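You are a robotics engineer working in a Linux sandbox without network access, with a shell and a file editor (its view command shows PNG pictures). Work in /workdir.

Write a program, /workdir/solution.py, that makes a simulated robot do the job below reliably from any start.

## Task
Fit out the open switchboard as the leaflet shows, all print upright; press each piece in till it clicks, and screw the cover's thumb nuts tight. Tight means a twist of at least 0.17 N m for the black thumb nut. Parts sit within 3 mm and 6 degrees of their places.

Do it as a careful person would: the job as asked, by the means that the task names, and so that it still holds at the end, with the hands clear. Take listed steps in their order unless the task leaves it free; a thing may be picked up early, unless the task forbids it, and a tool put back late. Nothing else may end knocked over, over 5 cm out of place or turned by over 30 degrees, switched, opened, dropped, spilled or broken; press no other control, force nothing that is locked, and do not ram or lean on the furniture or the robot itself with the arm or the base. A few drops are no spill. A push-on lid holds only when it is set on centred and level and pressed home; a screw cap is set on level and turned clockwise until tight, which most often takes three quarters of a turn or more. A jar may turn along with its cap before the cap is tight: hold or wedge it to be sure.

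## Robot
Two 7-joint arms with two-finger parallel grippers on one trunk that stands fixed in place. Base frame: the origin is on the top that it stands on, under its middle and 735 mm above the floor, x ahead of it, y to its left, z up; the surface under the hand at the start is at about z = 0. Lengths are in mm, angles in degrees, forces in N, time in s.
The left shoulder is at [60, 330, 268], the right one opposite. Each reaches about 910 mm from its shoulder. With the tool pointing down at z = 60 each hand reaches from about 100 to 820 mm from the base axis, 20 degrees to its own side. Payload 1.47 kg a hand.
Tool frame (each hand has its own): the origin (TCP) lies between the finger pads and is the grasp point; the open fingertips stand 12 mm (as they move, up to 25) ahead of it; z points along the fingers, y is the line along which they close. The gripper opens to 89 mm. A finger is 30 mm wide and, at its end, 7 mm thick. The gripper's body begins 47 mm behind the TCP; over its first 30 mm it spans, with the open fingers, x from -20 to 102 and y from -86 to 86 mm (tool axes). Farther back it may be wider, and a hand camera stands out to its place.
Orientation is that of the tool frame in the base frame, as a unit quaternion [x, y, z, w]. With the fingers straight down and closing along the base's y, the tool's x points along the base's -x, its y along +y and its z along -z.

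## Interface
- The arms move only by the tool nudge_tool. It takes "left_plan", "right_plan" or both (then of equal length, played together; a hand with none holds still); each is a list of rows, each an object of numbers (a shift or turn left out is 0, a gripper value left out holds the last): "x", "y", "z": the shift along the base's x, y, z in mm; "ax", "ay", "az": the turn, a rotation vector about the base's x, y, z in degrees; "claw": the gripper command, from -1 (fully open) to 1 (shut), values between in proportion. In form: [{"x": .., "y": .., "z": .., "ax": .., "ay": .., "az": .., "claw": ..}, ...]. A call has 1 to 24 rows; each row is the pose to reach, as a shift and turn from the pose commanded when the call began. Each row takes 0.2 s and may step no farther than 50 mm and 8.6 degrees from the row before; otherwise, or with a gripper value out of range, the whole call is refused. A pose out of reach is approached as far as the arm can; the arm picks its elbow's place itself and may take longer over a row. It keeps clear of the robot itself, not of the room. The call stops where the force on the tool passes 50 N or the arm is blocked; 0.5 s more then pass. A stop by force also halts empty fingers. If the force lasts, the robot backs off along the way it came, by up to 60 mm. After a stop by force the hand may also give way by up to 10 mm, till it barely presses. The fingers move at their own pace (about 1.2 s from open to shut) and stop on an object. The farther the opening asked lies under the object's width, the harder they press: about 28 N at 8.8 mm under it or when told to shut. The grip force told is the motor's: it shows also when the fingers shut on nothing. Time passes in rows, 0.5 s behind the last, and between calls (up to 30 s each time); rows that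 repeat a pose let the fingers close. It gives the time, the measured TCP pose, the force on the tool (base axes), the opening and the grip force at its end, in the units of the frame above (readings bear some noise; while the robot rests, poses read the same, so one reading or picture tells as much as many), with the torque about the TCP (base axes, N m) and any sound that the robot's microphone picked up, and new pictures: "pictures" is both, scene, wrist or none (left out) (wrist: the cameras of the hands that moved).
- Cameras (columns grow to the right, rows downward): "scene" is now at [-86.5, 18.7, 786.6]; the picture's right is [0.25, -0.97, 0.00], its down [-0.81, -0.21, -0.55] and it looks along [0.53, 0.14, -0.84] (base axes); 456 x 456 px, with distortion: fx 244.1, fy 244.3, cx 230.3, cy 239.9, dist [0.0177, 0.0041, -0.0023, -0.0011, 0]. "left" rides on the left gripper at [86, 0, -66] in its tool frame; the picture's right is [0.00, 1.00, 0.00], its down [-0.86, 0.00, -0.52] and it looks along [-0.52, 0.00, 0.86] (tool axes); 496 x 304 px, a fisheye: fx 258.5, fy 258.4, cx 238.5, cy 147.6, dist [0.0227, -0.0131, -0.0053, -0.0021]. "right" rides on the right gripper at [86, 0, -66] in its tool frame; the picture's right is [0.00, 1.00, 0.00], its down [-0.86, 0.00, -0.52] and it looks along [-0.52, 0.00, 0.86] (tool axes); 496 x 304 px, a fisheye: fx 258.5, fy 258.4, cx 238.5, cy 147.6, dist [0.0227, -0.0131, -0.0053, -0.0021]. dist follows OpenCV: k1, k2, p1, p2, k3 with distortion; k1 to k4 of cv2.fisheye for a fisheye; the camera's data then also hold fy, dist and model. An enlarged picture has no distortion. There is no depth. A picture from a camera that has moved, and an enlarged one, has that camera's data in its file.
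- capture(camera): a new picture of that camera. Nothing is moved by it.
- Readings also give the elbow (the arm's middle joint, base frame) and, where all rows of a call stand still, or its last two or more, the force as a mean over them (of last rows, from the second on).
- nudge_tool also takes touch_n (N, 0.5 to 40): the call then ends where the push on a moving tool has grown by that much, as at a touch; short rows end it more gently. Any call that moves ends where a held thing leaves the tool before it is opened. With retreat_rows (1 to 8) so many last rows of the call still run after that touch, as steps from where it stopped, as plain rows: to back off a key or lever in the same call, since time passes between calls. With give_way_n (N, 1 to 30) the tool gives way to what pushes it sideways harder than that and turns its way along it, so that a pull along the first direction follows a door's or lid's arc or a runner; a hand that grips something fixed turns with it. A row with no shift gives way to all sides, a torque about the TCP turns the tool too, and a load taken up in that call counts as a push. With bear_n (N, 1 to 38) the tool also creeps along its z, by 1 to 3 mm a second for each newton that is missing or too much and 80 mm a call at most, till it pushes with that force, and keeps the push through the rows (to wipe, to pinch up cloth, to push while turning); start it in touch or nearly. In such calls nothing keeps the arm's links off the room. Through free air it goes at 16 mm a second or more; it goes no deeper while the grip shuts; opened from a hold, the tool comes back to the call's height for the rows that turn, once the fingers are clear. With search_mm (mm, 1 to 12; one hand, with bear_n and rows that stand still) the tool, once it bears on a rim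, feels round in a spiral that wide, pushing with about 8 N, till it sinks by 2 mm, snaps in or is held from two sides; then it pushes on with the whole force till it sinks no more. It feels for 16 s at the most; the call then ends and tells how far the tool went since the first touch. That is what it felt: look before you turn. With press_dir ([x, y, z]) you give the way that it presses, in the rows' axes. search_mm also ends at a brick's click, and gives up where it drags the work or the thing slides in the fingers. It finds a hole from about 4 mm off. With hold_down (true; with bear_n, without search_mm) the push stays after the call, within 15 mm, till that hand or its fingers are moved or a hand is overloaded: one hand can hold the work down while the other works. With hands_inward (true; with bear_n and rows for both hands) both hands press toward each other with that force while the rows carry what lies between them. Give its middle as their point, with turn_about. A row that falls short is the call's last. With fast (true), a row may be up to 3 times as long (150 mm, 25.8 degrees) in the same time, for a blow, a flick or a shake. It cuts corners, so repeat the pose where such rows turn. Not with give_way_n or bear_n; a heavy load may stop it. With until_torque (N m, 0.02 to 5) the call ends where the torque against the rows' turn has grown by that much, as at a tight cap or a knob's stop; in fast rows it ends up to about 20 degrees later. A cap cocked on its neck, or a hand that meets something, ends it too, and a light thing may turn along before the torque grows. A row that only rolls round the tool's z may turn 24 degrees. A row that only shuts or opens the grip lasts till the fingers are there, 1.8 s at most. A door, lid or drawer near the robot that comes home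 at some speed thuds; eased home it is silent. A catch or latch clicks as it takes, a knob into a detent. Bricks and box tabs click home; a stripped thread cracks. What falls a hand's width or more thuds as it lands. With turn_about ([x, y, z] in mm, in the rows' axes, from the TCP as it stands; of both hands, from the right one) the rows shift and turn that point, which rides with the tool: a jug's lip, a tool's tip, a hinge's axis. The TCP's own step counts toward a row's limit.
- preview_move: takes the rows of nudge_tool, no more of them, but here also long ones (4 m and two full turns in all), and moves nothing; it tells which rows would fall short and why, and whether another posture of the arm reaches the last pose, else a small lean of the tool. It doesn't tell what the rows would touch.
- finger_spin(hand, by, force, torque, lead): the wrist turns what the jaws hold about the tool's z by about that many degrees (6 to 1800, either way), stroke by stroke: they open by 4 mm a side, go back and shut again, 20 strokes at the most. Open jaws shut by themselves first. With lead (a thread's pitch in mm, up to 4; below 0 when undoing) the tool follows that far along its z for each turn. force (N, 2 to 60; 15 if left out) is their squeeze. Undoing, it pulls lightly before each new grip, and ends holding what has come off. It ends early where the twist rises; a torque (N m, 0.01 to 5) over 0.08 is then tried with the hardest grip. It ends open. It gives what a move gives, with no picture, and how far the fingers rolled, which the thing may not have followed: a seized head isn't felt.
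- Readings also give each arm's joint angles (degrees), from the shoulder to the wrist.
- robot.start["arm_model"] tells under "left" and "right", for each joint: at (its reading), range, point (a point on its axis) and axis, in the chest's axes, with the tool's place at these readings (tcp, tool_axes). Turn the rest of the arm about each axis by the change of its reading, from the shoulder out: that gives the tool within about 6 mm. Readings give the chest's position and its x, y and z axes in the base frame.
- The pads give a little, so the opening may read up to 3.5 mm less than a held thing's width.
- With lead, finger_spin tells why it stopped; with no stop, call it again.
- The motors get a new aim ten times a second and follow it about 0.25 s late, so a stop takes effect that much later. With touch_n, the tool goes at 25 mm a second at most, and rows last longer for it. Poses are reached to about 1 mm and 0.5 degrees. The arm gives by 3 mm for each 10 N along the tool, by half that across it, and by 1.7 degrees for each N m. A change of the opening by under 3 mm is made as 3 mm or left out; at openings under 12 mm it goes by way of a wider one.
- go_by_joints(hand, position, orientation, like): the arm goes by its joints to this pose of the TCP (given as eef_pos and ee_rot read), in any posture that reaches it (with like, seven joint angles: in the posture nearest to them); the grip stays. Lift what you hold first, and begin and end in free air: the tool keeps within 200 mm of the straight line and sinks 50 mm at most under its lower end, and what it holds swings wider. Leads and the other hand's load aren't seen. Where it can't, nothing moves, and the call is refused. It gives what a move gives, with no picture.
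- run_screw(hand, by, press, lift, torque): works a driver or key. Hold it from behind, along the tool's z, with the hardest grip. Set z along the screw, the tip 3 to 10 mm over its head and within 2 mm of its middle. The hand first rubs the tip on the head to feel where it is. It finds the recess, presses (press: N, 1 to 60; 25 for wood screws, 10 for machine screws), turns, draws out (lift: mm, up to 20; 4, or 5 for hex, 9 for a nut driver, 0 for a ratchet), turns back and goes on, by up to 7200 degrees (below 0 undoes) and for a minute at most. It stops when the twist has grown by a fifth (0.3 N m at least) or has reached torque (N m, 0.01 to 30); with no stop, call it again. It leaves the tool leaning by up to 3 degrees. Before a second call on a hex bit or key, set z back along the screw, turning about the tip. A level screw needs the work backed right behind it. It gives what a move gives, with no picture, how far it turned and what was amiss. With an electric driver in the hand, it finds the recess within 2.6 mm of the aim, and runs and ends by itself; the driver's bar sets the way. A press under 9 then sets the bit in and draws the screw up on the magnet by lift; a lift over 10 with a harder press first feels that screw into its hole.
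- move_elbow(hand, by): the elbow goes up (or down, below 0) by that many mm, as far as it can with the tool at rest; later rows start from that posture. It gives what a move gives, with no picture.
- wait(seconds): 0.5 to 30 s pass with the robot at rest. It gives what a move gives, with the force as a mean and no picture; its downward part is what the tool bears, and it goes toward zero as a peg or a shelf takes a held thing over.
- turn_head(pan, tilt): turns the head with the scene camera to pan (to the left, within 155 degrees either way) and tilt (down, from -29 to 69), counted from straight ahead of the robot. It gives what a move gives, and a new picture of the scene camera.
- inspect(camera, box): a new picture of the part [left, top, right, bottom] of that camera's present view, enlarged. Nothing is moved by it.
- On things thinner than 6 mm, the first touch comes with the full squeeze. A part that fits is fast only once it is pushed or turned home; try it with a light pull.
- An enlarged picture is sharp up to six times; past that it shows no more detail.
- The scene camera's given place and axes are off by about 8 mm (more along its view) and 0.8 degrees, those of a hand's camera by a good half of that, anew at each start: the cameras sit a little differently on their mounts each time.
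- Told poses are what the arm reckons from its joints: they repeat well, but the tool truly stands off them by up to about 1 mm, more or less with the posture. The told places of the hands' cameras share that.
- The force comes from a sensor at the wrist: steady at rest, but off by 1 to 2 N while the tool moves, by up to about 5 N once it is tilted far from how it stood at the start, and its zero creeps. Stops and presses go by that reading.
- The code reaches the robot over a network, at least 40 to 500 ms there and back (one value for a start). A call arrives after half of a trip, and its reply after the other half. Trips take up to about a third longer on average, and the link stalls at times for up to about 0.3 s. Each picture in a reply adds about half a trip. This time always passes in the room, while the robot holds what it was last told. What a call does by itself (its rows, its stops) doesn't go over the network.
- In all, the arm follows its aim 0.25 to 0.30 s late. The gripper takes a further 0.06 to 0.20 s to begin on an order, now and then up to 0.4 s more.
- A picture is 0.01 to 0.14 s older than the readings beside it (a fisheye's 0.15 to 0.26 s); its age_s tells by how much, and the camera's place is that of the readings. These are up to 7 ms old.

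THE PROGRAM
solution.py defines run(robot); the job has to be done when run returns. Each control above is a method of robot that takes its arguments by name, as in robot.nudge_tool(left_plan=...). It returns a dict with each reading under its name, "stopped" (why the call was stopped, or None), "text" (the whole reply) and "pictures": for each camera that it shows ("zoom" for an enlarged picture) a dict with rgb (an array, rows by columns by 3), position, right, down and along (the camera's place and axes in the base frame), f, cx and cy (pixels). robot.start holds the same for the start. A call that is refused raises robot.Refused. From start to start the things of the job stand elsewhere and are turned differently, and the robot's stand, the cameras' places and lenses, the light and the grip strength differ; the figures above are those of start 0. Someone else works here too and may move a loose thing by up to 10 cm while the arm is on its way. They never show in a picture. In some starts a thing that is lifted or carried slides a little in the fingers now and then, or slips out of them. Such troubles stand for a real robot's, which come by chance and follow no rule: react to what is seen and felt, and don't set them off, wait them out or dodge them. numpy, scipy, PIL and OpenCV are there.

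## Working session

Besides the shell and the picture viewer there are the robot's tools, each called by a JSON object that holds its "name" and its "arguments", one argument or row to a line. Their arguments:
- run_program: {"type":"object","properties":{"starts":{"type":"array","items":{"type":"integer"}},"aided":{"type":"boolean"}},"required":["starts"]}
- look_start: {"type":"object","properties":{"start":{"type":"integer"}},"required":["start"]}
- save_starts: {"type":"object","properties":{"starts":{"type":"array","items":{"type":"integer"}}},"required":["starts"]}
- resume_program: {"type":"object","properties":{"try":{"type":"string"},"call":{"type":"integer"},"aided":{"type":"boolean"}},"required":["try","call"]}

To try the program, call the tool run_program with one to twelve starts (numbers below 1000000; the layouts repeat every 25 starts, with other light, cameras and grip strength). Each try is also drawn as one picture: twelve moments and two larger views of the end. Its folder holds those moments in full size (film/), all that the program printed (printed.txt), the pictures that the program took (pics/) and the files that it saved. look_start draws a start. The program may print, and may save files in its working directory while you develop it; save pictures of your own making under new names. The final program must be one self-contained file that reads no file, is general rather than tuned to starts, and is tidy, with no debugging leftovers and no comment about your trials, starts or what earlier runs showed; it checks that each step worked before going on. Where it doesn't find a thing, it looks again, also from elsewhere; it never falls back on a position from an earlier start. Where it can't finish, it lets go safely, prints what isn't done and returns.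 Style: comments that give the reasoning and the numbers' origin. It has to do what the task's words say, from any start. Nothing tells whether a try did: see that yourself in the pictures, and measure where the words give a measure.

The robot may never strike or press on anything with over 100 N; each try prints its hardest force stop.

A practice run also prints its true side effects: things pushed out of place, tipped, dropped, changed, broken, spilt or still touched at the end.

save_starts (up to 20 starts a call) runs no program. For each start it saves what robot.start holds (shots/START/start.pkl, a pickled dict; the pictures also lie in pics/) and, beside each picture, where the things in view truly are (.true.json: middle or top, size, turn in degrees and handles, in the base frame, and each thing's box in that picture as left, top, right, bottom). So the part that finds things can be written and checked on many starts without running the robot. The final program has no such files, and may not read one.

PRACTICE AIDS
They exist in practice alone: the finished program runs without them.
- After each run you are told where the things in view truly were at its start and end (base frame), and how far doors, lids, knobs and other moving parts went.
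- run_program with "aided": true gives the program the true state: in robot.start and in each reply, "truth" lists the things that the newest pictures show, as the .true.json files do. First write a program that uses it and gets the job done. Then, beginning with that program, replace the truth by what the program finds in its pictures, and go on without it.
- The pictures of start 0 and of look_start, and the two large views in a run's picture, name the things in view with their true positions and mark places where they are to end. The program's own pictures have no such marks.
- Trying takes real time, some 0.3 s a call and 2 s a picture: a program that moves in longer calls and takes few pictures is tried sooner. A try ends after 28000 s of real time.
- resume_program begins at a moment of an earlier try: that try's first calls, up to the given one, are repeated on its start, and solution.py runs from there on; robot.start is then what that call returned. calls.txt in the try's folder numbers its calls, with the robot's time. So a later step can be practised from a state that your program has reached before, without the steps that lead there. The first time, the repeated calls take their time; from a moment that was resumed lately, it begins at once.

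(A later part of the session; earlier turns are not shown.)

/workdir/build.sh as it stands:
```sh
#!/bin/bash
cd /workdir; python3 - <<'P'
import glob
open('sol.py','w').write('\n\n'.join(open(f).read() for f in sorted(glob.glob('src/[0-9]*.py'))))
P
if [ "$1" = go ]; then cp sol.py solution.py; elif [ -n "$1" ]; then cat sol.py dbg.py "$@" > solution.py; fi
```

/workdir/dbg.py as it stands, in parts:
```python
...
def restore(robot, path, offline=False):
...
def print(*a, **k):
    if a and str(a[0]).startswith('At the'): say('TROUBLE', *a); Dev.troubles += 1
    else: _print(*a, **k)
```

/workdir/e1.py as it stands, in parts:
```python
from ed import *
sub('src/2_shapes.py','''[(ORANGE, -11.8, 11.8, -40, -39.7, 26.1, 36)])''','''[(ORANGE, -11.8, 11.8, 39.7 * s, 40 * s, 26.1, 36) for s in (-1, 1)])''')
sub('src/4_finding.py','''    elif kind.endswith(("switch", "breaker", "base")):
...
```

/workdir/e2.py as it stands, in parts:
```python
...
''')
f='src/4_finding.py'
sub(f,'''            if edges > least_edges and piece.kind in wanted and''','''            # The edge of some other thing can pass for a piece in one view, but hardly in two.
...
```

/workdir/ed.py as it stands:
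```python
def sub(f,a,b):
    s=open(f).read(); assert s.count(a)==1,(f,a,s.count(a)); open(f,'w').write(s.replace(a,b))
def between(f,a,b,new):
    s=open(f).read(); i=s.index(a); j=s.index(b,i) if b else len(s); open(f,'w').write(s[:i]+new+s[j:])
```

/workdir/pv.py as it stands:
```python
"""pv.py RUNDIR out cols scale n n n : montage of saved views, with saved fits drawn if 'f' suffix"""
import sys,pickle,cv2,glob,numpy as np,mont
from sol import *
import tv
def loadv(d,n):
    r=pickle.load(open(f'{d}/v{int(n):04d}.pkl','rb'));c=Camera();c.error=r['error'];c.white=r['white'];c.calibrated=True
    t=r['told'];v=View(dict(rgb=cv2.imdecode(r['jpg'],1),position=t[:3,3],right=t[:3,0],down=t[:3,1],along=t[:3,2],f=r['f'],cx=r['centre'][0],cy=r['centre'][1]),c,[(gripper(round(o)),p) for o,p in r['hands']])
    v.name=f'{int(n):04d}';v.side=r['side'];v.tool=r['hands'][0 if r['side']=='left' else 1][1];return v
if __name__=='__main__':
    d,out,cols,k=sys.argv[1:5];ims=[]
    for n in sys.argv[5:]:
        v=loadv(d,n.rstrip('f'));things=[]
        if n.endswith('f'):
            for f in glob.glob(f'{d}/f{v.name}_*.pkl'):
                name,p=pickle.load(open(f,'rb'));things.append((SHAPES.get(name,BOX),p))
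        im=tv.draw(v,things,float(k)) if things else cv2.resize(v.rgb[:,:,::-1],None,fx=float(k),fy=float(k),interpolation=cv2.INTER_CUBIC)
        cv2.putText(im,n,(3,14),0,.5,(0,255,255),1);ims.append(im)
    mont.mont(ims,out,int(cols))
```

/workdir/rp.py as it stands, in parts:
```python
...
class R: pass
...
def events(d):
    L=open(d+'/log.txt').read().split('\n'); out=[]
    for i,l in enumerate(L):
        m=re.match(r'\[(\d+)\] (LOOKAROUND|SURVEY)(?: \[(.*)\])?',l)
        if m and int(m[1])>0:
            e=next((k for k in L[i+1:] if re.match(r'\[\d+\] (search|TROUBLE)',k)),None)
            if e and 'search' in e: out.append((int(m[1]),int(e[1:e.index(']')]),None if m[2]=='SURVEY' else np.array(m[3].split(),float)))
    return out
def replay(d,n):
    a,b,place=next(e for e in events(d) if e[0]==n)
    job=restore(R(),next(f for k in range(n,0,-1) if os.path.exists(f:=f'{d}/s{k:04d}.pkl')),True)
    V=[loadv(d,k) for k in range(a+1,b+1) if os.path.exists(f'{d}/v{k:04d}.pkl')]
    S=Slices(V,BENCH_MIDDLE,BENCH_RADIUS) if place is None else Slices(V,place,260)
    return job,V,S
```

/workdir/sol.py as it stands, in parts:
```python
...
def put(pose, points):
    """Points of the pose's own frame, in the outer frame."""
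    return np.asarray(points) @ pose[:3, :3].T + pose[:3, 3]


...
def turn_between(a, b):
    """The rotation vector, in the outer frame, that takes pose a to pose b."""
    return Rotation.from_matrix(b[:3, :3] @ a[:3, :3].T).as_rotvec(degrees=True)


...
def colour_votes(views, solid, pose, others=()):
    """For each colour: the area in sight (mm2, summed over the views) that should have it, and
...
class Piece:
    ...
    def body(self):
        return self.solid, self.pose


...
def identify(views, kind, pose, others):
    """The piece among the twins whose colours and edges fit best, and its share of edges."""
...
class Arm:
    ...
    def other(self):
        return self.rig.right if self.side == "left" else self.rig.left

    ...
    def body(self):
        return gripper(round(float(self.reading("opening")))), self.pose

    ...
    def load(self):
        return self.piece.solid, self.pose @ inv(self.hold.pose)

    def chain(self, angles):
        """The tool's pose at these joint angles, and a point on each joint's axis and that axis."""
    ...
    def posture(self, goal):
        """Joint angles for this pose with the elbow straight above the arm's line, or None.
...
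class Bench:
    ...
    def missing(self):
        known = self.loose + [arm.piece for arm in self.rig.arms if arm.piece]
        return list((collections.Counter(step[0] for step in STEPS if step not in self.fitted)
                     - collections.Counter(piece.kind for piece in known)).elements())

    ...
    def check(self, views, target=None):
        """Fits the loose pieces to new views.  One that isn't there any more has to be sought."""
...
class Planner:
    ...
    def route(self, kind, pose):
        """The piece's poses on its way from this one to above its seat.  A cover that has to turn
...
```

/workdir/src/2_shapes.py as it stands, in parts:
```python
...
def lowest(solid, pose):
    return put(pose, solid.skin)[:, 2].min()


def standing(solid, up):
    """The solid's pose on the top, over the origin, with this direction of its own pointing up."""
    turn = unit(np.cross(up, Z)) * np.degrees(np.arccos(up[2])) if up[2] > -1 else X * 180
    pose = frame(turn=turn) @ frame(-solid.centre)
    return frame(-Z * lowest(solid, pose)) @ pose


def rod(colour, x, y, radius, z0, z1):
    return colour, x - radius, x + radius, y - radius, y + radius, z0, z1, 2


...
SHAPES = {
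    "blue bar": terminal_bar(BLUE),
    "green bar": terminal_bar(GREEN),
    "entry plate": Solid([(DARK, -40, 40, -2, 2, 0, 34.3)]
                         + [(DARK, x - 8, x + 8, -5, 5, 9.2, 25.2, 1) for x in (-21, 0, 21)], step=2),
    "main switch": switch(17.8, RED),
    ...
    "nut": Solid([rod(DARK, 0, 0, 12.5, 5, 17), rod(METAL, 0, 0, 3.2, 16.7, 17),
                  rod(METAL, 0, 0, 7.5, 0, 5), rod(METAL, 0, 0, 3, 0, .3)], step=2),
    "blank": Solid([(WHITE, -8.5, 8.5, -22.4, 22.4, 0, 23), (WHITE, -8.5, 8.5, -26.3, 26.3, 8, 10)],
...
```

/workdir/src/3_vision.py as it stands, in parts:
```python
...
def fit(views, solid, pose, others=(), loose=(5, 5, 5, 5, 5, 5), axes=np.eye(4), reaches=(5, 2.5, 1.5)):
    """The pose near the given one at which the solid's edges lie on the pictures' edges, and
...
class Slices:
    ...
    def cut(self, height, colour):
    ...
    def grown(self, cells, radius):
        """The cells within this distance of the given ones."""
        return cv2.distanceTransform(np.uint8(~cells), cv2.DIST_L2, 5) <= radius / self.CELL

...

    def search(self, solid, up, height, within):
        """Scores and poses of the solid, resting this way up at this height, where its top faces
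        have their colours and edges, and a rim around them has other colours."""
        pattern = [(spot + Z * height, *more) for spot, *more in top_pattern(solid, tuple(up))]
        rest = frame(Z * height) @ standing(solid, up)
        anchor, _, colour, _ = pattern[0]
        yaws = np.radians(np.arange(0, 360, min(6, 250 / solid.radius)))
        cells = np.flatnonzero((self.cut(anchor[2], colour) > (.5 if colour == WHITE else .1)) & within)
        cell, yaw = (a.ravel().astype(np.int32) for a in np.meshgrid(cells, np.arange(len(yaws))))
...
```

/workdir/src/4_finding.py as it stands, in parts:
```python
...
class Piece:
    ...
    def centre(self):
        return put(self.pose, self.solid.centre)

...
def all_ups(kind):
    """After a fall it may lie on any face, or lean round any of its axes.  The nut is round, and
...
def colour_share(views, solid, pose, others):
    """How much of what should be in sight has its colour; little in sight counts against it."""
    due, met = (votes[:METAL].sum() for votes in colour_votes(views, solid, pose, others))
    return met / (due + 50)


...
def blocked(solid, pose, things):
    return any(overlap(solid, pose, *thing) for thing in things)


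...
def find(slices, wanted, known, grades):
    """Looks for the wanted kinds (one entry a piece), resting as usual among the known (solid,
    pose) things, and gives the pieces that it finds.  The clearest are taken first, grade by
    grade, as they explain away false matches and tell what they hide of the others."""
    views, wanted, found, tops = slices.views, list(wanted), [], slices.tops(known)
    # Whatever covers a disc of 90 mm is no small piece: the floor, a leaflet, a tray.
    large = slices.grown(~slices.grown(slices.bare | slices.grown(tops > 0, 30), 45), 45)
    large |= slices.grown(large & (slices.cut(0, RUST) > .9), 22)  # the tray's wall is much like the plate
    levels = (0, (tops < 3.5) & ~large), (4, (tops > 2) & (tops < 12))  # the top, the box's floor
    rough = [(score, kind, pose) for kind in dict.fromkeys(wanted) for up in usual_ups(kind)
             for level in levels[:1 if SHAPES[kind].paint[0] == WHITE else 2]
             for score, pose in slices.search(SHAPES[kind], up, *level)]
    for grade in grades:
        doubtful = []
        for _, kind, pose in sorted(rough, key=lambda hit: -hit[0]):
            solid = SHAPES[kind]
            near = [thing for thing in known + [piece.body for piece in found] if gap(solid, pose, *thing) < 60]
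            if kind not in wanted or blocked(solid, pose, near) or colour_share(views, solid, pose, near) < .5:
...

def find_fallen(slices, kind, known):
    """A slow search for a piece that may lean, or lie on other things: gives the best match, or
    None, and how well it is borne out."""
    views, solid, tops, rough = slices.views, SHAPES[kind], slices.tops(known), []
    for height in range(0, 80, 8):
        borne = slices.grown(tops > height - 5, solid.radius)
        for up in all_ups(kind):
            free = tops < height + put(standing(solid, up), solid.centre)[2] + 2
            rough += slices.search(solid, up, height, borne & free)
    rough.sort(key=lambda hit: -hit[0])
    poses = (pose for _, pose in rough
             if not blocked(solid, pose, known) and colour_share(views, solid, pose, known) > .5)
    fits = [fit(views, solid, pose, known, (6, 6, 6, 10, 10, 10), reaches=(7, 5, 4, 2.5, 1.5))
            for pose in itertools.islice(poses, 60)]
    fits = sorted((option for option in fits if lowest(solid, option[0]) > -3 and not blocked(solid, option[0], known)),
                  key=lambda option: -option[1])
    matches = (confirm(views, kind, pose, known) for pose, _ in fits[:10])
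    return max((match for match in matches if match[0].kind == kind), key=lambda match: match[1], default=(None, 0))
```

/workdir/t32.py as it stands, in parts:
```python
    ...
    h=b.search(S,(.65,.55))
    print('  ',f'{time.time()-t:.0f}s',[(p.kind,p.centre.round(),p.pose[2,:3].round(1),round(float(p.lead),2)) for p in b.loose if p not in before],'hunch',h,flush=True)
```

View /workdir/v/a.png

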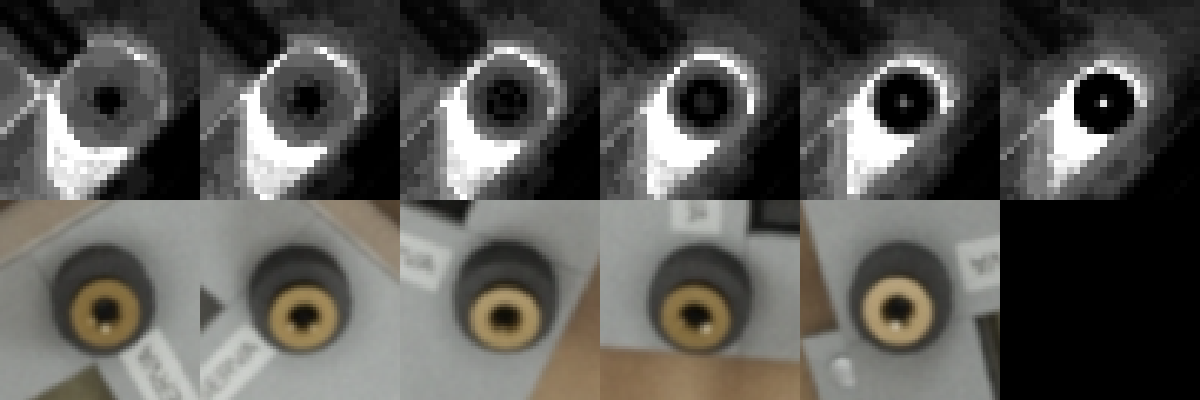

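```bash
cd /workdir && python3 - <<'E'
from ed import *
sub('src/2_shapes.py','rod(METAL, 0, 0, 7.5, 0, 5), rod(METAL, 0, 0, 3, 0, .3)]','rod(METAL, 0, 0, 7.5, 0, 5), rod(METAL, 0, 0, 3.2, 0, .3)]')
sub('src/3_vision.py','''    def search(self, solid, up, height, within):''','''    def large(self, tops):
        """Whatever is unknown and covers a disc of 90 mm is no small piece: the floor, a leaflet,
        the scrap tray.  The tray's wall, which is much like the entry plate, goes with it."""
        large = self.grown(~self.grown(self.bare | self.grown(tops > 0, 30), 45), 45)
        return large | self.grown(large & (self.cut(0, RUST) > .9), 22)

    def search(self, solid, up, height, within):''')
between('src/4_finding.py','''    # Whatever covers a disc of 90 mm''','''    rough = [(score, kind, pose)''','''    levels = (0, (tops < 3.5) & ~slices.large(tops)), (4, (tops > 2) & (tops < 12))  # the top, the box's floor
''')
between('src/4_finding.py','def find_fallen(',None,'''def find_fallen(slices, kind, known):
    """A slow search for a piece that may lean, or lie on other things: gives the best matches,
    one for a place, as (how well it is borne out, piece)."""
    views, solid, tops, rough = slices.views, SHAPES[kind], slices.tops(known), []
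    open_ground = ~slices.large(tops) | (kind == "cover")
    for height in range(0, 80, 8):
        borne = slices.grown(tops > height - 5, solid.radius) & open_ground
        for up in all_ups(kind):
            free = tops < height + put(standing(solid, up), solid.centre)[2] + 2
            rough += slices.search(solid, up, height, borne & free)
    fits, tries = [], collections.Counter()
    for _, pose in sorted(rough, key=lambda hit: -hit[0]):
        place = tuple(put(pose, solid.centre)[:2] // 25)
        if tries.total() < 120 and tries[place] < 12 and not blocked(solid, pose, known) \\
                and colour_share(views, solid, pose, known) > .5:
            tries[place] += 1
            pose, edges = fit(views, solid, pose, known, (6, 6, 6, 10, 10, 10), reaches=(7, 5, 4, 2.5, 1.5))
            if lowest(solid, pose) > -3 and not blocked(solid, pose, known):
                fits.append((edges, pose))
    fits.sort(key=lambda option: -option[0])
    matches = []
    for piece, edges in sorted((confirm(views, kind, pose, known) for _, pose in fits[:15]), key=lambda match: -match[1]):
        if piece.kind == kind and all(norm(piece.centre - other.centre) > 60 for _, other in matches):
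            matches.append((edges, piece))
    return matches
''')
E
./build.sh; cat > t34.py <<'E'
from rp import *
for d in sys.argv[1:]:
    d,*ns=d.split(':')
    for n,_,place in events(d):
        if ns and str(n) not in ns: continue
        job,V,S=replay(d,n); b=job.bench
        for a in job.rig.arms: a.piece=None
        b.check(V); b.loose+=find(S,b.missing(),b.known,(.65,.55))
        for kind in b.missing():
            t=time.time(); m=find_fallen(S,kind,b.known)
            print(d[5:],n,'survey' if place is None else 'near',kind,f'{time.time()-t:.0f}s',[f'{e:.2f} {p.centre.round()} {p.pose[2,:3]*10} {p.lead:.2f}' for e,p in m[:3]],flush=True)
            if m and m[0][0]>.55 and place is not None: b.loose.append(m[0][1])
E
(python3 t34.py runs/028_start17:139:465:634:734:757:797 runs/028_start16:570 > v/o1.txt 2>&1 &) ; timeout 560 python3 t34.py runs/028_start14:405:441:451 runs/028_start15:225:293:425; cat v/o1.txt
```

```text
028_start14 405 near green breaker 40s ['0.75 [591. 405.  17.] [ 9.9  1.7 -0.1] 1.02', '0.32 [510. 268.  79.] [-3.8  0.2 -9.3] 0.00']
028_start14 441 near green breaker 24s ['0.40 [376. 334.  62.] [ 7.1 -0.4 -7.1] 0.00']
028_start14 451 survey green breaker 67s ['0.61 [767. 582.  34.] [-3.5 -0.8 -9.4] 0.00', '0.26 [ 32. 134.  39.] [ 1.6  0.1 -9.9] 0.00']
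028_start15 225 near main switch 33s ['0.81 [261. 107.  40.] [ -0. -10.   0.] 1.36']
028_start15 293 near leakage switch 34s ['0.77 [407. 182.  32.] [ 9.4 -0.4  3.5] 1.04', '0.39 [323. 476.  35.] [-6.6 -1.3 -7.4] 0.00']
028_start15 293 near green breaker 38s ['0.56 [359.  90.  20.] [9.5 0.2 3. ] 0.00', '0.47 [325. 463.  36.] [ 6.7  7.3 -1. ] 0.00']
028_start15 293 near blue breaker 38s ['0.78 [399. 126.  21.] [9.4 0.  3.3] 0.58', '0.47 [325. 463.  36.] [ 6.7  7.3 -1. ] 0.00', '0.42 [362.  42.  57.] [ 0.  10.  -0.8] 0.00']
028_start15 293 near yellow breaker 37s ['0.47 [325. 463.  36.] [ 6.7  7.3 -1. ] 0.00', '0.42 [362.  42.  58.] [ 0.  10.  -0.3] 0.00']
028_start15 425 near cartridge 46s ['0.81 [470. 229.  29.] [-4.8  0.   8.8] 0.15']
028_start17 139 near entry plate 48s ['0.70 [582. 406.  16.] [ 1.2 -9.7 -1.9] 1.00', '0.43 [397. 375.  30.] [ 0.1 -2.8  9.6] 1.00', '0.30 [647. 573.  38.] [-6.8  7.4  0.2] 1.00']
028_start17 465 near green breaker 39s ['0.67 [450. 117.  33.] [-0.   2.9 -9.6] 0.00', '0.47 [312. 366.  81.] [-6.5 -0.6 -7.6] 0.00', '0.32 [584. 476.  35.] [ 1.7  5.2 -8.4] 0.00']
028_start17 734 near nut 14s ['0.54 [384. 311.  81.] [-7.6  0.1  6.5] 1.00', '0.37 [445. 337.  81.] [ 9.8 -0.1 -2. ] 1.00', '0.00 [355. 274.  42.] [-0.   0.2 10. ] 1.00']
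028_start17 757 survey nut 23s ['0.71 [633. 446.  65.] [  0.1   0.2 -10. ] 1.00', '0.62 [48.  3. 11.] [-9.1  0.6  4. ] 1.00']
028_start17 797 survey nut 20s ['0.73 [633. 446.  65.] [  0.1   0.2 -10. ] 1.00', '0.40 [46.  4. 17.] [-9.4  0.2 -3.3] 1.00']
028_start16 570 near nut 10s ['0.64 [157. 128.  14.] [ 7.8 -1.4  6.2] 1.00', '0.58 [179.  28.  11.] [-7.4 -2.   6.4] 1.00', '0.55 [239. -33.  13.] [-7.  -0.5  7.2] 1.00']
```

```bash
cd /workdir && python3 - <<'E'
from ed import *
sub('src/2_shapes.py','rod(METAL, 0, 0, 7.5, 0, 5), rod(METAL, 0, 0, 3.2, 0, .3)]','rod(YELLOW, 0, 0, 7.5, 0, 5), rod(METAL, 0, 0, 3.2, 0, .3)]')
E
./build.sh; cat > t33.py <<'E'
from rp import *
solid=SHAPES['nut']
for d,n,c,up in (('028_start17',734,(632.8,446.2,55.5),-Z),('028_start17',757,(632.8,446.2,55.5),-Z),('028_start16',570,(157,128,0),X),('028_start16',600,(394,-9,0),X),('028_start16',649,(276,119,0),X),('028_start16',570,(179,28,0),X),('028_start16',570,(239,-33,0),X),('028_start17',757,(48,3,0),X),('028_start16',549,None,Z)):
    job,V,S=replay('runs/'+d,n); b=job.bench; b.loose=[p for p in b.loose if p.kind!='nut']
    m=find_fallen(S,'nut',b.known)
    print(d,n,c)
    for e,p in m[:3]:
        due,met=colour_votes(V,*p.body,b.known); print('    ',f'{e:.2f}',p.centre,p.pose[2,:3]*10,'dark',due[DARK].round(),(met/(due+1e-6))[DARK].round(2),'yellow',due[YELLOW].round(),(met/(due+1e-6))[YELLOW].round(2),flush=True)
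E
python3 t33.py
```

```text
028_start17 734 (632.8, 446.2, 55.5)
     0.69 [632.9 446.2  64.2] [  0.1   0.  -10. ] dark 2544.0 0.73 yellow 937.0 0.78
     0.56 [380.1 306.1  76.8] [ 8.  -0.1  6. ] dark 591.0 0.96 yellow 0.0 0.0
     0.00 [337.7 253.3  20. ] [1.7 0.3 9.8] dark 104.0 0.61 yellow 0.0 0.0
028_start17 757 (632.8, 446.2, 55.5)
     0.71 [632.6 446.4  64.6] [ -0.1  -0.2 -10. ] dark 3882.0 0.78 yellow 1396.0 0.62
     0.59 [49.1 -7.4 12.2] [ 9.1 -0.5  4.1] dark 378.0 0.9 yellow 95.0 0.0
028_start16 570 (157, 128, 0)
     0.62 [156.7 128.2  13.7] [-7.7  1.8  6.2] dark 552.0 0.94 yellow 174.0 0.12
     0.56 [178.9  28.4  11.1] [-7.5 -1.5  6.5] dark 587.0 0.87 yellow 150.0 0.0
     0.37 [441.8 340.1  78.8] [-9.2 -1.   3.9] dark 842.0 0.79 yellow 166.0 0.0
028_start16 600 (394, -9, 0)
     0.60 [393.8  -8.6  11.2] [10.   0.  -0.2] dark 2272.0 0.86 yellow 556.0 0.34
     0.55 [386.9 236.5  12.5] [7.6 1.3 6.4] dark 388.0 0.81 yellow 128.0 0.0
     0.51 [460.1 191.1  77.6] [10.  -0.4  0.2] dark 254.0 0.97 yellow 35.0 0.0
028_start16 649 (276, 119, 0)
     0.63 [275.9 120.5  11. ] [10.   0.5 -0.1] dark 2234.0 0.85 yellow 542.0 0.35
     0.54 [35.7 43.1 15.4] [-7.1  1.   6.9] dark 619.0 1.0 yellow 133.0 0.0
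     0.52 [365.8 288.2  80.9] [-7.2  1.   6.9] dark 591.0 1.0 yellow 0.0 0.0
028_start16 570 (179, 28, 0)
     0.62 [156.7 128.2  13.7] [-7.7  1.8  6.2] dark 552.0 0.94 yellow 174.0 0.12
     0.56 [178.9  28.4  11.1] [-7.5 -1.5  6.5] dark 587.0 0.87 yellow 150.0 0.0
     0.37 [441.8 340.1  78.8] [-9.2 -1.   3.9] dark 842.0 0.79 yellow 166.0 0.0
028_start16 570 (239, -33, 0)
     0.62 [156.7 128.2  13.7] [-7.7  1.8  6.2] dark 552.0 0.94 yellow 174.0 0.12
     0.56 [178.9  28.4  11.1] [-7.5 -1.5  6.5] dark 587.0 0.87 yellow 150.0 0.0
     0.37 [441.8 340.1  78.8] [-9.2 -1.   3.9] dark 842.0 0.79 yellow 166.0 0.0
028_start17 757 (48, 3, 0)
     0.71 [632.6 446.4  64.6] [ -0.1  -0.2 -10. ] dark 3882.0 0.78 yellow 1396.0 0.62
     0.59 [49.1 -7.4 12.2] [ 9.1 -0.5  4.1] dark 378.0 0.9 yellow 95.0 0.0
028_start16 549 None
     0.75 [256.4 345.3   7.7] [-0.2 -0.2 10. ] dark 3278.0 0.98 yellow 11.0 0.0
     0.67 [489.3 296.1  79.9] [ 7.  -0.2  7.2] dark 633.0 1.0 yellow 154.0 0.0
     0.56 [582.2 460.3  51.8] [-6.3  1.4  7.6] dark 271.0 0.83 yellow 12.0 0.0
```

```bash
cd /workdir && cat > t35.py <<'E'
from rp import *
import collections
st=collections.defaultdict(list)
for d in sorted(glob.glob('runs/02[678]_*')):
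    L=open(d+'/log.txt').read().split('\n'); ctx={}; cur=''
    for l in L:
        m=re.match(r'\[(\d+)\] +(HANDOVER|INSERT|PUTDOWN|sight)',l)
        if m:
            if m[2]=='sight': ctx[int(m[1])]=cur; cur=cur+'2' if cur=='INSERT' else cur
            else: cur=m[2]
    for f in sorted(glob.glob(d+'/f*_hand.pkl')):
        n=int(f[-13:-9]); kind,pose=pickle.load(open(f,'rb'))
        if kind in('nut','entry plate','surge base') or ctx.get(n) in ('INSERT2',None): continue
        v=loadv(d,n); p,e=identify([v],kind,pose,[])
        same=p.kind==kind and norm(turn_between(p.pose,pose))<30
        st[ctx[n],kind.split()[-1]].append((p.lead if same else -p.lead,f'{d[5:]}:{n}'))
for k in sorted(st):
    a=sorted(st[k]); print(k,len(a),'median %.2f'%a[len(a)//2][0],[f'{x:.2f} {w}' for x,w in a[:4]])
E
python3 t35.py
```

```text
('HANDOVER', 'bar') 25 median -0.02 ['-0.07 028_start16:66', '-0.05 026_start36:51', '-0.04 026_start20:80', '-0.04 027_start13:114']
('HANDOVER', 'blank') 14 median 0.16 ['-0.06 027_start34:466', '0.03 026_start34:474', '0.07 027_start20:488', '0.15 026_start23:532']
('HANDOVER', 'breaker') 8 median 2.51 ['2.40 027_start13:404', '2.49 028_start16:490', '2.50 028_start17:515', '2.51 028_start17:655']
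('HANDOVER', 'cartridge') 24 median 0.00 ['-0.01 028_start17:326', '-0.00 028_start16:318', '-0.00 026_start20:258', '-0.00 026_start23:247']
('HANDOVER', 'switch') 19 median 4.17 ['2.86 026_start20:161', '3.09 027_start20:199', '3.16 027_start20:174', '3.65 028_start14:262']
('INSERT', 'bar') 24 median 0.06 ['-0.01 027_start13:120', '-0.00 027_start13:59', '-0.00 026_start34:88', '0.00 027_start34:124']
('INSERT', 'blank') 17 median 0.05 ['0.01 026_start23:539', '0.02 026_start23:499', '0.02 027_start13:573', '0.03 026_start36:440']
('INSERT', 'breaker') 63 median 1.04 ['0.53 028_start16:394', '0.61 028_start16:472', '0.66 028_start16:496', '0.77 026_start34:395']
('INSERT', 'cartridge') 24 median 0.20 ['-0.32 026_start34:269', '0.18 026_start20:293', '0.18 027_start34:277', '0.18 028_start15:500']
('INSERT', 'cover') 39 median 0.19 ['0.18 026_start20:449', '0.18 026_start20:422', '0.18 026_start20:446', '0.18 026_start20:432']
('INSERT', 'switch') 25 median 0.82 ['0.36 027_start12:170', '0.45 026_start20:212', '0.51 027_start20:205', '0.55 026_start23:181']
('PUTDOWN', 'bar') 15 median 0.15 ['0.11 027_start20:117', '0.11 026_start20:105', '0.11 028_start16:142', '0.12 026_start20:65']
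('PUTDOWN', 'blank') 7 median 0.10 ['0.05 026_start34:482', '0.08 027_start34:473', '0.10 026_start23:516', '0.10 027_start20:495']
('PUTDOWN', 'breaker') 13 median 0.84 ['0.03 027_start34:375', '0.05 028_start14:438', '0.20 026_start23:312', '0.59 026_start34:370']
('PUTDOWN', 'cartridge') 4 median 0.22 ['0.00 028_start17:396', '0.09 028_start15:488', '0.22 028_start14:365', '0.24 028_start17:352']
('PUTDOWN', 'cover') 1 median 0.02 ['0.02 026_start20:451']
('PUTDOWN', 'switch') 1 median 1.30 ['1.30 028_start15:253']
```

```bash
cd /workdir && cat > t36.py <<'E'
from rp import *
def under(arm,q):
    tool=arm.chain(q)[0]; return min(lowest(arm.body[0],tool),lowest(arm.piece.solid,tool@inv(arm.hold.pose)))
for d in sorted(glob.glob('runs/02[678]_*')):
    for m in re.finditer(r'\[(\d+)\] INSERT',open(d+'/log.txt').read()):
        n=int(m[1]); f=next(f for k in range(n,0,-1) if os.path.exists(f:=f'{d}/s{k:04d}.pkl'))
        job=restore(R(),f,True); arm=job.rig.left
        if n-int(f[-8:-4])>0 or not arm.piece: continue
        goal=job.planner.route(arm.piece.kind,arm.load[1])[0]@arm.hold.pose; q=arm.posture(goal)
        if q is None: continue
        W=np.linspace(arm.angles,q,11); h=np.array([under(arm,a) for a in W])
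        if h.min()<85: print(d[5:],n,arm.piece.kind,h.round(),arm.angles,q)
        if d.endswith('17') and n==491: print(np.array([arm.chain(a)[0][:3,3] for a in W]))
E
python3 t36.py
```

```text
026_start20 84 blue bar [102.  94.  86.  81.  78.  77.  78.  81.  86.  92. 100.] [ 10.7 -12.7   6.5 156.1  71.2  47.7 -38.5] [  -3.9  -15.8    0.   150.3    0.    45.6 -139.2]
026_start20 124 green bar [ 99.  93.  88.  84.  82.  81.  82.  85.  88.  94. 100.] [ 11.8 -12.2   5.2 156.5  72.6  47.5 -40.9] [ -17.2   10.     0.   121.2    0.    48.7 -152.4]
026_start20 165 main switch [ 99.  86.  78.  74.  74.  73.  75.  80.  87.  92. 100.] [  8.7 -18.8   7.8 156.1  67.2  50.7  57.4] [   5.8  -13.7    0.   141.6    0.    52.2 -129.4]
026_start20 209 leakage switch [ 98.  86.  78.  75.  76.  75.  78.  83.  89.  93. 100.] [  8.9 -19.1   8.8 156.2  67.3  49.7  58.4] [   1.7   -8.9    0.   136.9    0.    51.9 -133.6]
026_start20 234 surge base [100.  87.  79.  76.  77.  76.  78.  83.  89.  93. 100.] [  8.7 -19.    7.4 156.4  67.8  51.2  56.6] [  -1.8   -4.1    0.   131.8    0.    52.3 -137.1]
026_start20 262 cartridge [101.  97.  93.  90.  87.  85.  85.  86.  89.  93. 100.] [  10.4  -15.3    5.9  156.2   68.6   49.2 -125.3] [  -1.6   -3.6    0.   132.8    0.    50.8 -136.9]
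026_start23 56 blue bar [107.  97.  89.  84.  80.  78.  79.  82.  86.  93. 100.] [ 11.1 -13.9   6.3 156.7  71.6  47.7 -38.7] [  -3.8  -16.1    0.   150.7   -0.    45.5 -139. ]
026_start23 153 main switch [100.  87.  79.  75.  75.  75.  77.  81.  88.  93. 100.] [  8.  -19.7   9.8 156.5  67.7  50.3  59. ] [   5.9  -13.9    0.   141.8   -0.    52.  -129.3]
026_start23 178 leakage switch [100.  87.  79.  76.  76.  76.  78.  83.  89.  93. 100.] [  7.8 -19.6   9.5 156.5  67.7  50.4  58.3] [   1.9   -9.2    0.   137.3   -0.    51.9 -133.3]
026_start23 224 surge base [100.  88.  80.  77.  78.  77.  79.  84.  90.  93. 100.] [  8.1 -19.4   9.4 156.2  66.8  50.5  58.5] [  -1.6   -4.4    0.   132.3   -0.    52.1 -136.8]
026_start34 85 blue bar [108.  99.  91.  86.  82.  80.  81.  83.  87.  93. 100.] [ 12.4 -13.9   5.9 156.   69.8  47.3 -36.6] [  -3.7  -15.9    0.   150.3    0.    45.6 -138.7]
026_start34 191 leakage switch [101.  89.  81.  77.  77.  77.  79.  83.  89.  93. 100.] [  7.6 -19.3   9.2 155.4  65.3  51.1  59.6] [   2.    -9.1    0.   137.     0.    52.1 -132.9]
026_start34 217 surge base [100.  88.  80.  77.  78.  77.  79.  84.  90.  93. 100.] [  9.1 -18.7   7.8 155.7  66.7  51.   58.2] [  -1.6   -4.1    0.   131.9    0.    52.2 -136.6]
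026_start36 55 blue bar [119. 108.  99.  92.  87.  85.  84.  86.  89.  94. 100.] [ 10.4 -15.9   6.3 155.9  67.7  49.6 -34.2] [  -3.9  -15.9    0.   150.3    0.    45.6 -138.9]
026_start36 102 green bar [ 98.  85.  76.  74.  75.  81.  84.  81.  84.  91. 100.] [  7.3  -9.7   6.1 156.1  75.4  52.1 134. ] [ -17.2    9.9    0.   121.5    0.    48.6 -152.2]
026_start36 143 main switch [ 99.  86.  78.  74.  74.  73.  76.  81.  87.  93. 100.] [  7.9 -18.7   8.4 155.7  65.9  51.5  58.6] [   5.8  -13.5    0.   141.5    0.    52.  -129.2]
026_start36 168 leakage switch [100.  87.  79.  75.  75.  74.  77.  82.  88.  93. 100.] [  8.3 -18.5   7.7 155.6  66.2  51.3  58.2] [   1.8   -8.9    0.   136.9    0.    52.  -133.2]
026_start36 193 surge base [ 98.  86.  78.  74.  75.  75.  77.  82.  88.  93. 100.] [  8.8 -18.1   7.  156.   67.9  51.5  56.6] [  -1.9   -3.9    0.   131.7    0.    52.2 -136.9]
027_start12 73 blue bar [108.  99.  91.  85.  81.  80.  80.  83.  87.  93. 100.] [ 12.5 -13.9   4.7 156.3  70.1  47.8 -37.1] [  -4.   -15.8    0.   150.3   -0.    45.5 -139. ]
027_start12 100 green bar [106.  99.  93.  89.  86.  84.  85.  87.  90.  94. 100.] [ 10.9 -13.4   5.7 156.5  71.6  48.4 -39.3] [ -17.3    9.8    0.   121.5   -0.    48.7 -152.2]
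027_start12 143 main switch [ 99.  86.  78.  74.  74.  74.  76.  81.  87.  93. 100.] [  7.5 -18.6   9.  155.7  66.7  51.2  57.6] [   5.6  -13.5    0.   141.5   -0.    52.  -129.3]
027_start12 167 leakage switch [ 97.  85.  77.  74.  74.  74.  77.  82.  88.  93. 100.] [  7.4 -18.5   9.4 155.8  67.   51.1  57.8] [   1.6   -8.9    0.   136.9   -0.    52.  -133.4]
027_start12 193 surge base [ 98.  86.  78.  75.  76.  75.  78.  83.  89.  93. 100.] [  8.4 -18.6   8.  156.1  67.2  51.1  57.7] [  -1.9   -4.1    0.   131.8   -0.    52.3 -136.9]
027_start13 57 blue bar [109. 100.  92.  86.  82.  80.  81.  83.  87.  93. 100.] [ 11.  -13.9   6.4 156.   69.4  48.2 -36.5] [  -4.   -15.7    0.   150.3    0.    45.3 -139.1]
027_start13 194 surge base [ 99.  87.  80.  76.  77.  76.  79.  84.  89.  93. 100.] [  8.4 -19.2   8.4 156.2  66.7  50.7  58.6] [  -1.8   -4.2    0.   131.9    0.    52.3 -136.9]
027_start20 96 blue bar [104.  95.  87.  82.  79.  78.  79.  82.  86.  92. 100.] [ 10.2 -13.4   7.4 156.5  71.7  47.5 -38.6] [  -3.9  -15.8    0.   150.2    0.    45.6 -139. ]
027_start20 136 green bar [ 98.  92.  87.  83.  81.  80.  82.  84.  88.  93. 100.] [ 12.8 -11.8   4.7 156.3  72.5  46.8 -40.4] [ -17.1    9.9    0.   121.5    0.    48.6 -152.2]
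027_start20 178 main switch [ 99.  86.  78.  74.  74.  74.  76.  81.  87.  93. 100.] [  8.2 -19.    8.9 156.   67.1  50.7  57.9] [   5.8  -13.6    0.   141.5    0.    52.  -129.3]
027_start20 203 leakage switch [ 97.  83.  75.  71.  72.  71.  74.  79.  86.  92. 100.] [  9.  -17.6   6.9 156.2  68.8  51.4  55.1] [   1.8   -8.8    0.   137.     0.    51.8 -133.3]
027_start20 227 surge base [ 93.  80.  72.  68.  69.  68.  71.  77.  85.  91. 100.] [  8.1 -16.5   6.4 156.5  70.6  52.4  52.5] [  -1.7   -4.2    0.   131.8    0.    52.3 -136.8]
027_start34 59 blue bar [108.  98.  90.  84.  80.  79.  80.  82.  87.  93. 100.] [ 11.3 -13.6   6.1 156.3  71.6  48.  -39. ] [  -3.7  -16.     0.   150.5    0.    45.5 -139. ]
027_start34 192 leakage switch [100.  88.  79.  76.  76.  75.  78.  82.  88.  93. 100.] [  8.5 -19.1   8.4 156.   67.   50.9  58.4] [   1.9   -9.1    0.   137.1    0.    52.  -133.3]
027_start34 218 surge base [100.  87.  79.  76.  76.  76.  78.  83.  89.  93. 100.] [  7.3 -18.4   9.  155.7  67.7  51.7  57. ] [  -1.6   -4.3    0.   132.     0.    52.3 -136.9]
028_start14 222 entry plate [110.  99.  91.  84.  80.  79.  80.  83.  87.  93. 100.] [ 10.7 -14.8   7.9 156.5  70.5  46.6 -36.5] [ -14.8   -5.6    0.   139.8    0.    45.8 -149.9]
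028_start14 266 leakage switch [100.  87.  79.  76.  76.  76.  78.  83.  89.  93. 100.] [  8.9 -18.5   8.4 155.3  65.6  50.4  59.3] [   1.9   -8.9    0.   137.1    0.    51.8 -133.2]
028_start14 291 surge base [101.  89.  81.  78.  78.  77.  80.  84.  90.  93. 100.] [  7.6 -18.8   9.2 155.5  66.5  51.2  59.3] [  -1.7   -4.1    0.   131.9    0.    52.2 -136.8]
028_start15 70 blue bar [109.  99.  92.  86.  82.  80.  81.  83.  87.  93. 100.] [ 11.6 -14.    6.3 156.3  70.9  47.4 -37.1] [  -3.7  -15.9    0.   150.5    0.    45.4 -138.6]
028_start15 122 green bar [100.  94.  85.  77.  72.  69.  70.  74.  80.  89. 100.] [  2.9  -7.7   7.9 156.1  79.4  57.4 -51.7] [ -17.1    9.8    0.   121.7    0.    48.6 -152. ]
028_start15 204 entry plate [112. 101.  92.  85.  80.  78.  79.  82.  87.  93. 100.] [ 10.7 -14.6   7.  156.4  70.7  47.8 -36.6] [ -14.7   -5.8    0.   140.1    0.    45.7 -149.7]
028_start15 250 main switch [ 97.  89.  89.  94.  82.  77.  78.  80.  86.  93. 100.] [  8.3 -19.4   5.9 155.1  65.8  54.3 148.1] [   6.   -13.7    0.   141.5    0.    52.1 -129. ]
028_start15 290 leakage switch [102.  85.  72.  64.  62.  62.  63.  70.  79.  89. 100.] [  2.9 -13.6   7.5 156.1  75.7  59.3  44.4] [   2.    -9.1    0.   137.     0.    52.1 -133. ]
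028_start15 369 leakage switch [ 99.  91.  86.  84.  86.  86.  88.  91.  95.  96. 100.] [ 16.3 -20.9   7.  153.8  49.9  44.8  77.7] [   2.    -9.1    0.   137.1    0.    52.1 -132.9]
028_start15 394 surge base [ 99.  88.  80.  76.  77.  77.  79.  84.  89.  93. 100.] [  8.1 -18.7   8.8 155.6  66.3  51.   58.7] [  -1.6   -4.3    0.   132.     0.    52.3 -136.6]
028_start16 70 blue bar [108.  99.  91.  85.  81.  79.  80.  83.  87.  93. 100.] [ 11.2 -13.8   5.7 156.2  70.1  48.4 -37.9] [  -4.1  -15.8    0.   150.4    0.    45.5 -139.2]
028_start16 122 green bar [ 99.  93.  83.  76.  71.  69.  69.  73.  79.  88. 100.] [  1.5  -7.3   9.2 155.8  79.4  57.3 -51.7] [ -17.3    9.8    0.   121.5    0.    48.6 -152.4]
028_start16 270 leakage switch [ 98.  93.  88.  84.  81.  79.  80.  82.  86.  92. 100.] [  10.7  -17.9    5.8  155.5   65.6   50.4 -121.5] [   1.6   -9.     0.   137.    -0.    52.  -133.5]
028_start16 295 surge base [ 98.  86.  79.  76.  77.  76.  78.  83.  89.  93. 100.] [  7.7 -18.7   9.1 156.1  67.6  50.6  57.3] [  -1.9   -4.1    0.   132.    -0.    52.1 -137. ]
028_start16 392 green breaker [ 99.  96.  92.  89.  86.  84.  84.  85.  87.  92. 100.] [  9.  -16.2   8.4 156.1  68.9  49.4  55.1] [ -6.4   3.1   0.  123.5  -0.   53.4  38.5]
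028_start17 93 blue bar [101.  93.  86.  81.  78.  77.  78.  81.  86.  92. 100.] [ 11.  -12.5   6.6 155.9  70.6  47.3 -38.4] [  -3.9  -16.1    0.   150.6   -0.    45.6 -138.9]
028_start17 175 entry plate [108.  98.  89.  83.  79.  77.  78.  82.  86.  93. 100.] [ 11.  -14.    7.1 156.1  69.7  47.3 -36.2] [ -15.    -5.8    0.   140.1   -0.    45.7 -149.9]
028_start17 241 leakage switch [ 96.  91.  86.  82.  80.  78.  79.  81.  85.  91. 100.] [  8.7 -17.9   7.9 155.8  66.9  50.7  57.5] [  1.8  -9.2   0.  137.2   0.   52.   46.8]
028_start17 266 surge base [ 99.  87.  79.  75.  76.  75.  78.  83.  89.  93. 100.] [  8.8 -18.6   7.6 156.   67.1  51.   57.8] [  -1.8   -4.4    0.   132.2   -0.    52.2 -136.8]
028_start17 491 green breaker [ 98.  89.  95.  85.  64.  51.  45.  49.  60.  77. 100.] [ -5.6   1.7   0.3 154.9  85.5  92.4  23.8] [  -6.3    2.8    0.   123.9   -0.    53.3 -141.2]
[[358.3 107.4 207.6]
 [351.9 117.9 188.2]
 [350.1 134.9 169.1]
 [353.6 157.7 151.7]
 [362.9 185.2 137.2]
 [378.  216.4 126.8]
 [398.6 249.9 121.8]
 [424.3 284.4 123. ]
 [454.  318.6 131.1]
 [486.8 350.9 146.4]
 [521.3 380.3 168.7]]
028_start17 492 green breaker [ 57.  55.  55.  56.  59.  64.  70.  76.  83.  91. 100.] [  4.7   5.8  16.3 126.8 -13.8  73.4 -28.3] [  -6.3    2.8    0.   123.9   -0.    53.3 -141.2]
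028_start17 612 blue breaker [ 98.  89.  84.  83.  85.  87.  90.  94.  97.  96. 100.] [  8.7 -18.6   8.2 156.   66.6  50.6  58.1] [ -10.1   10.5    0.   114.1   -0.    55.4 -145. ]
028_start17 659 yellow breaker [ 97.  93.  88.  83.  78.  75.  73.  75.  79.  87. 100.] [   4.5   -9.9    6.3  157.2   80.1   57.3 -141.1] [ -11.2   13.3    0.   110.5   -0.    56.2 -146.2]
```

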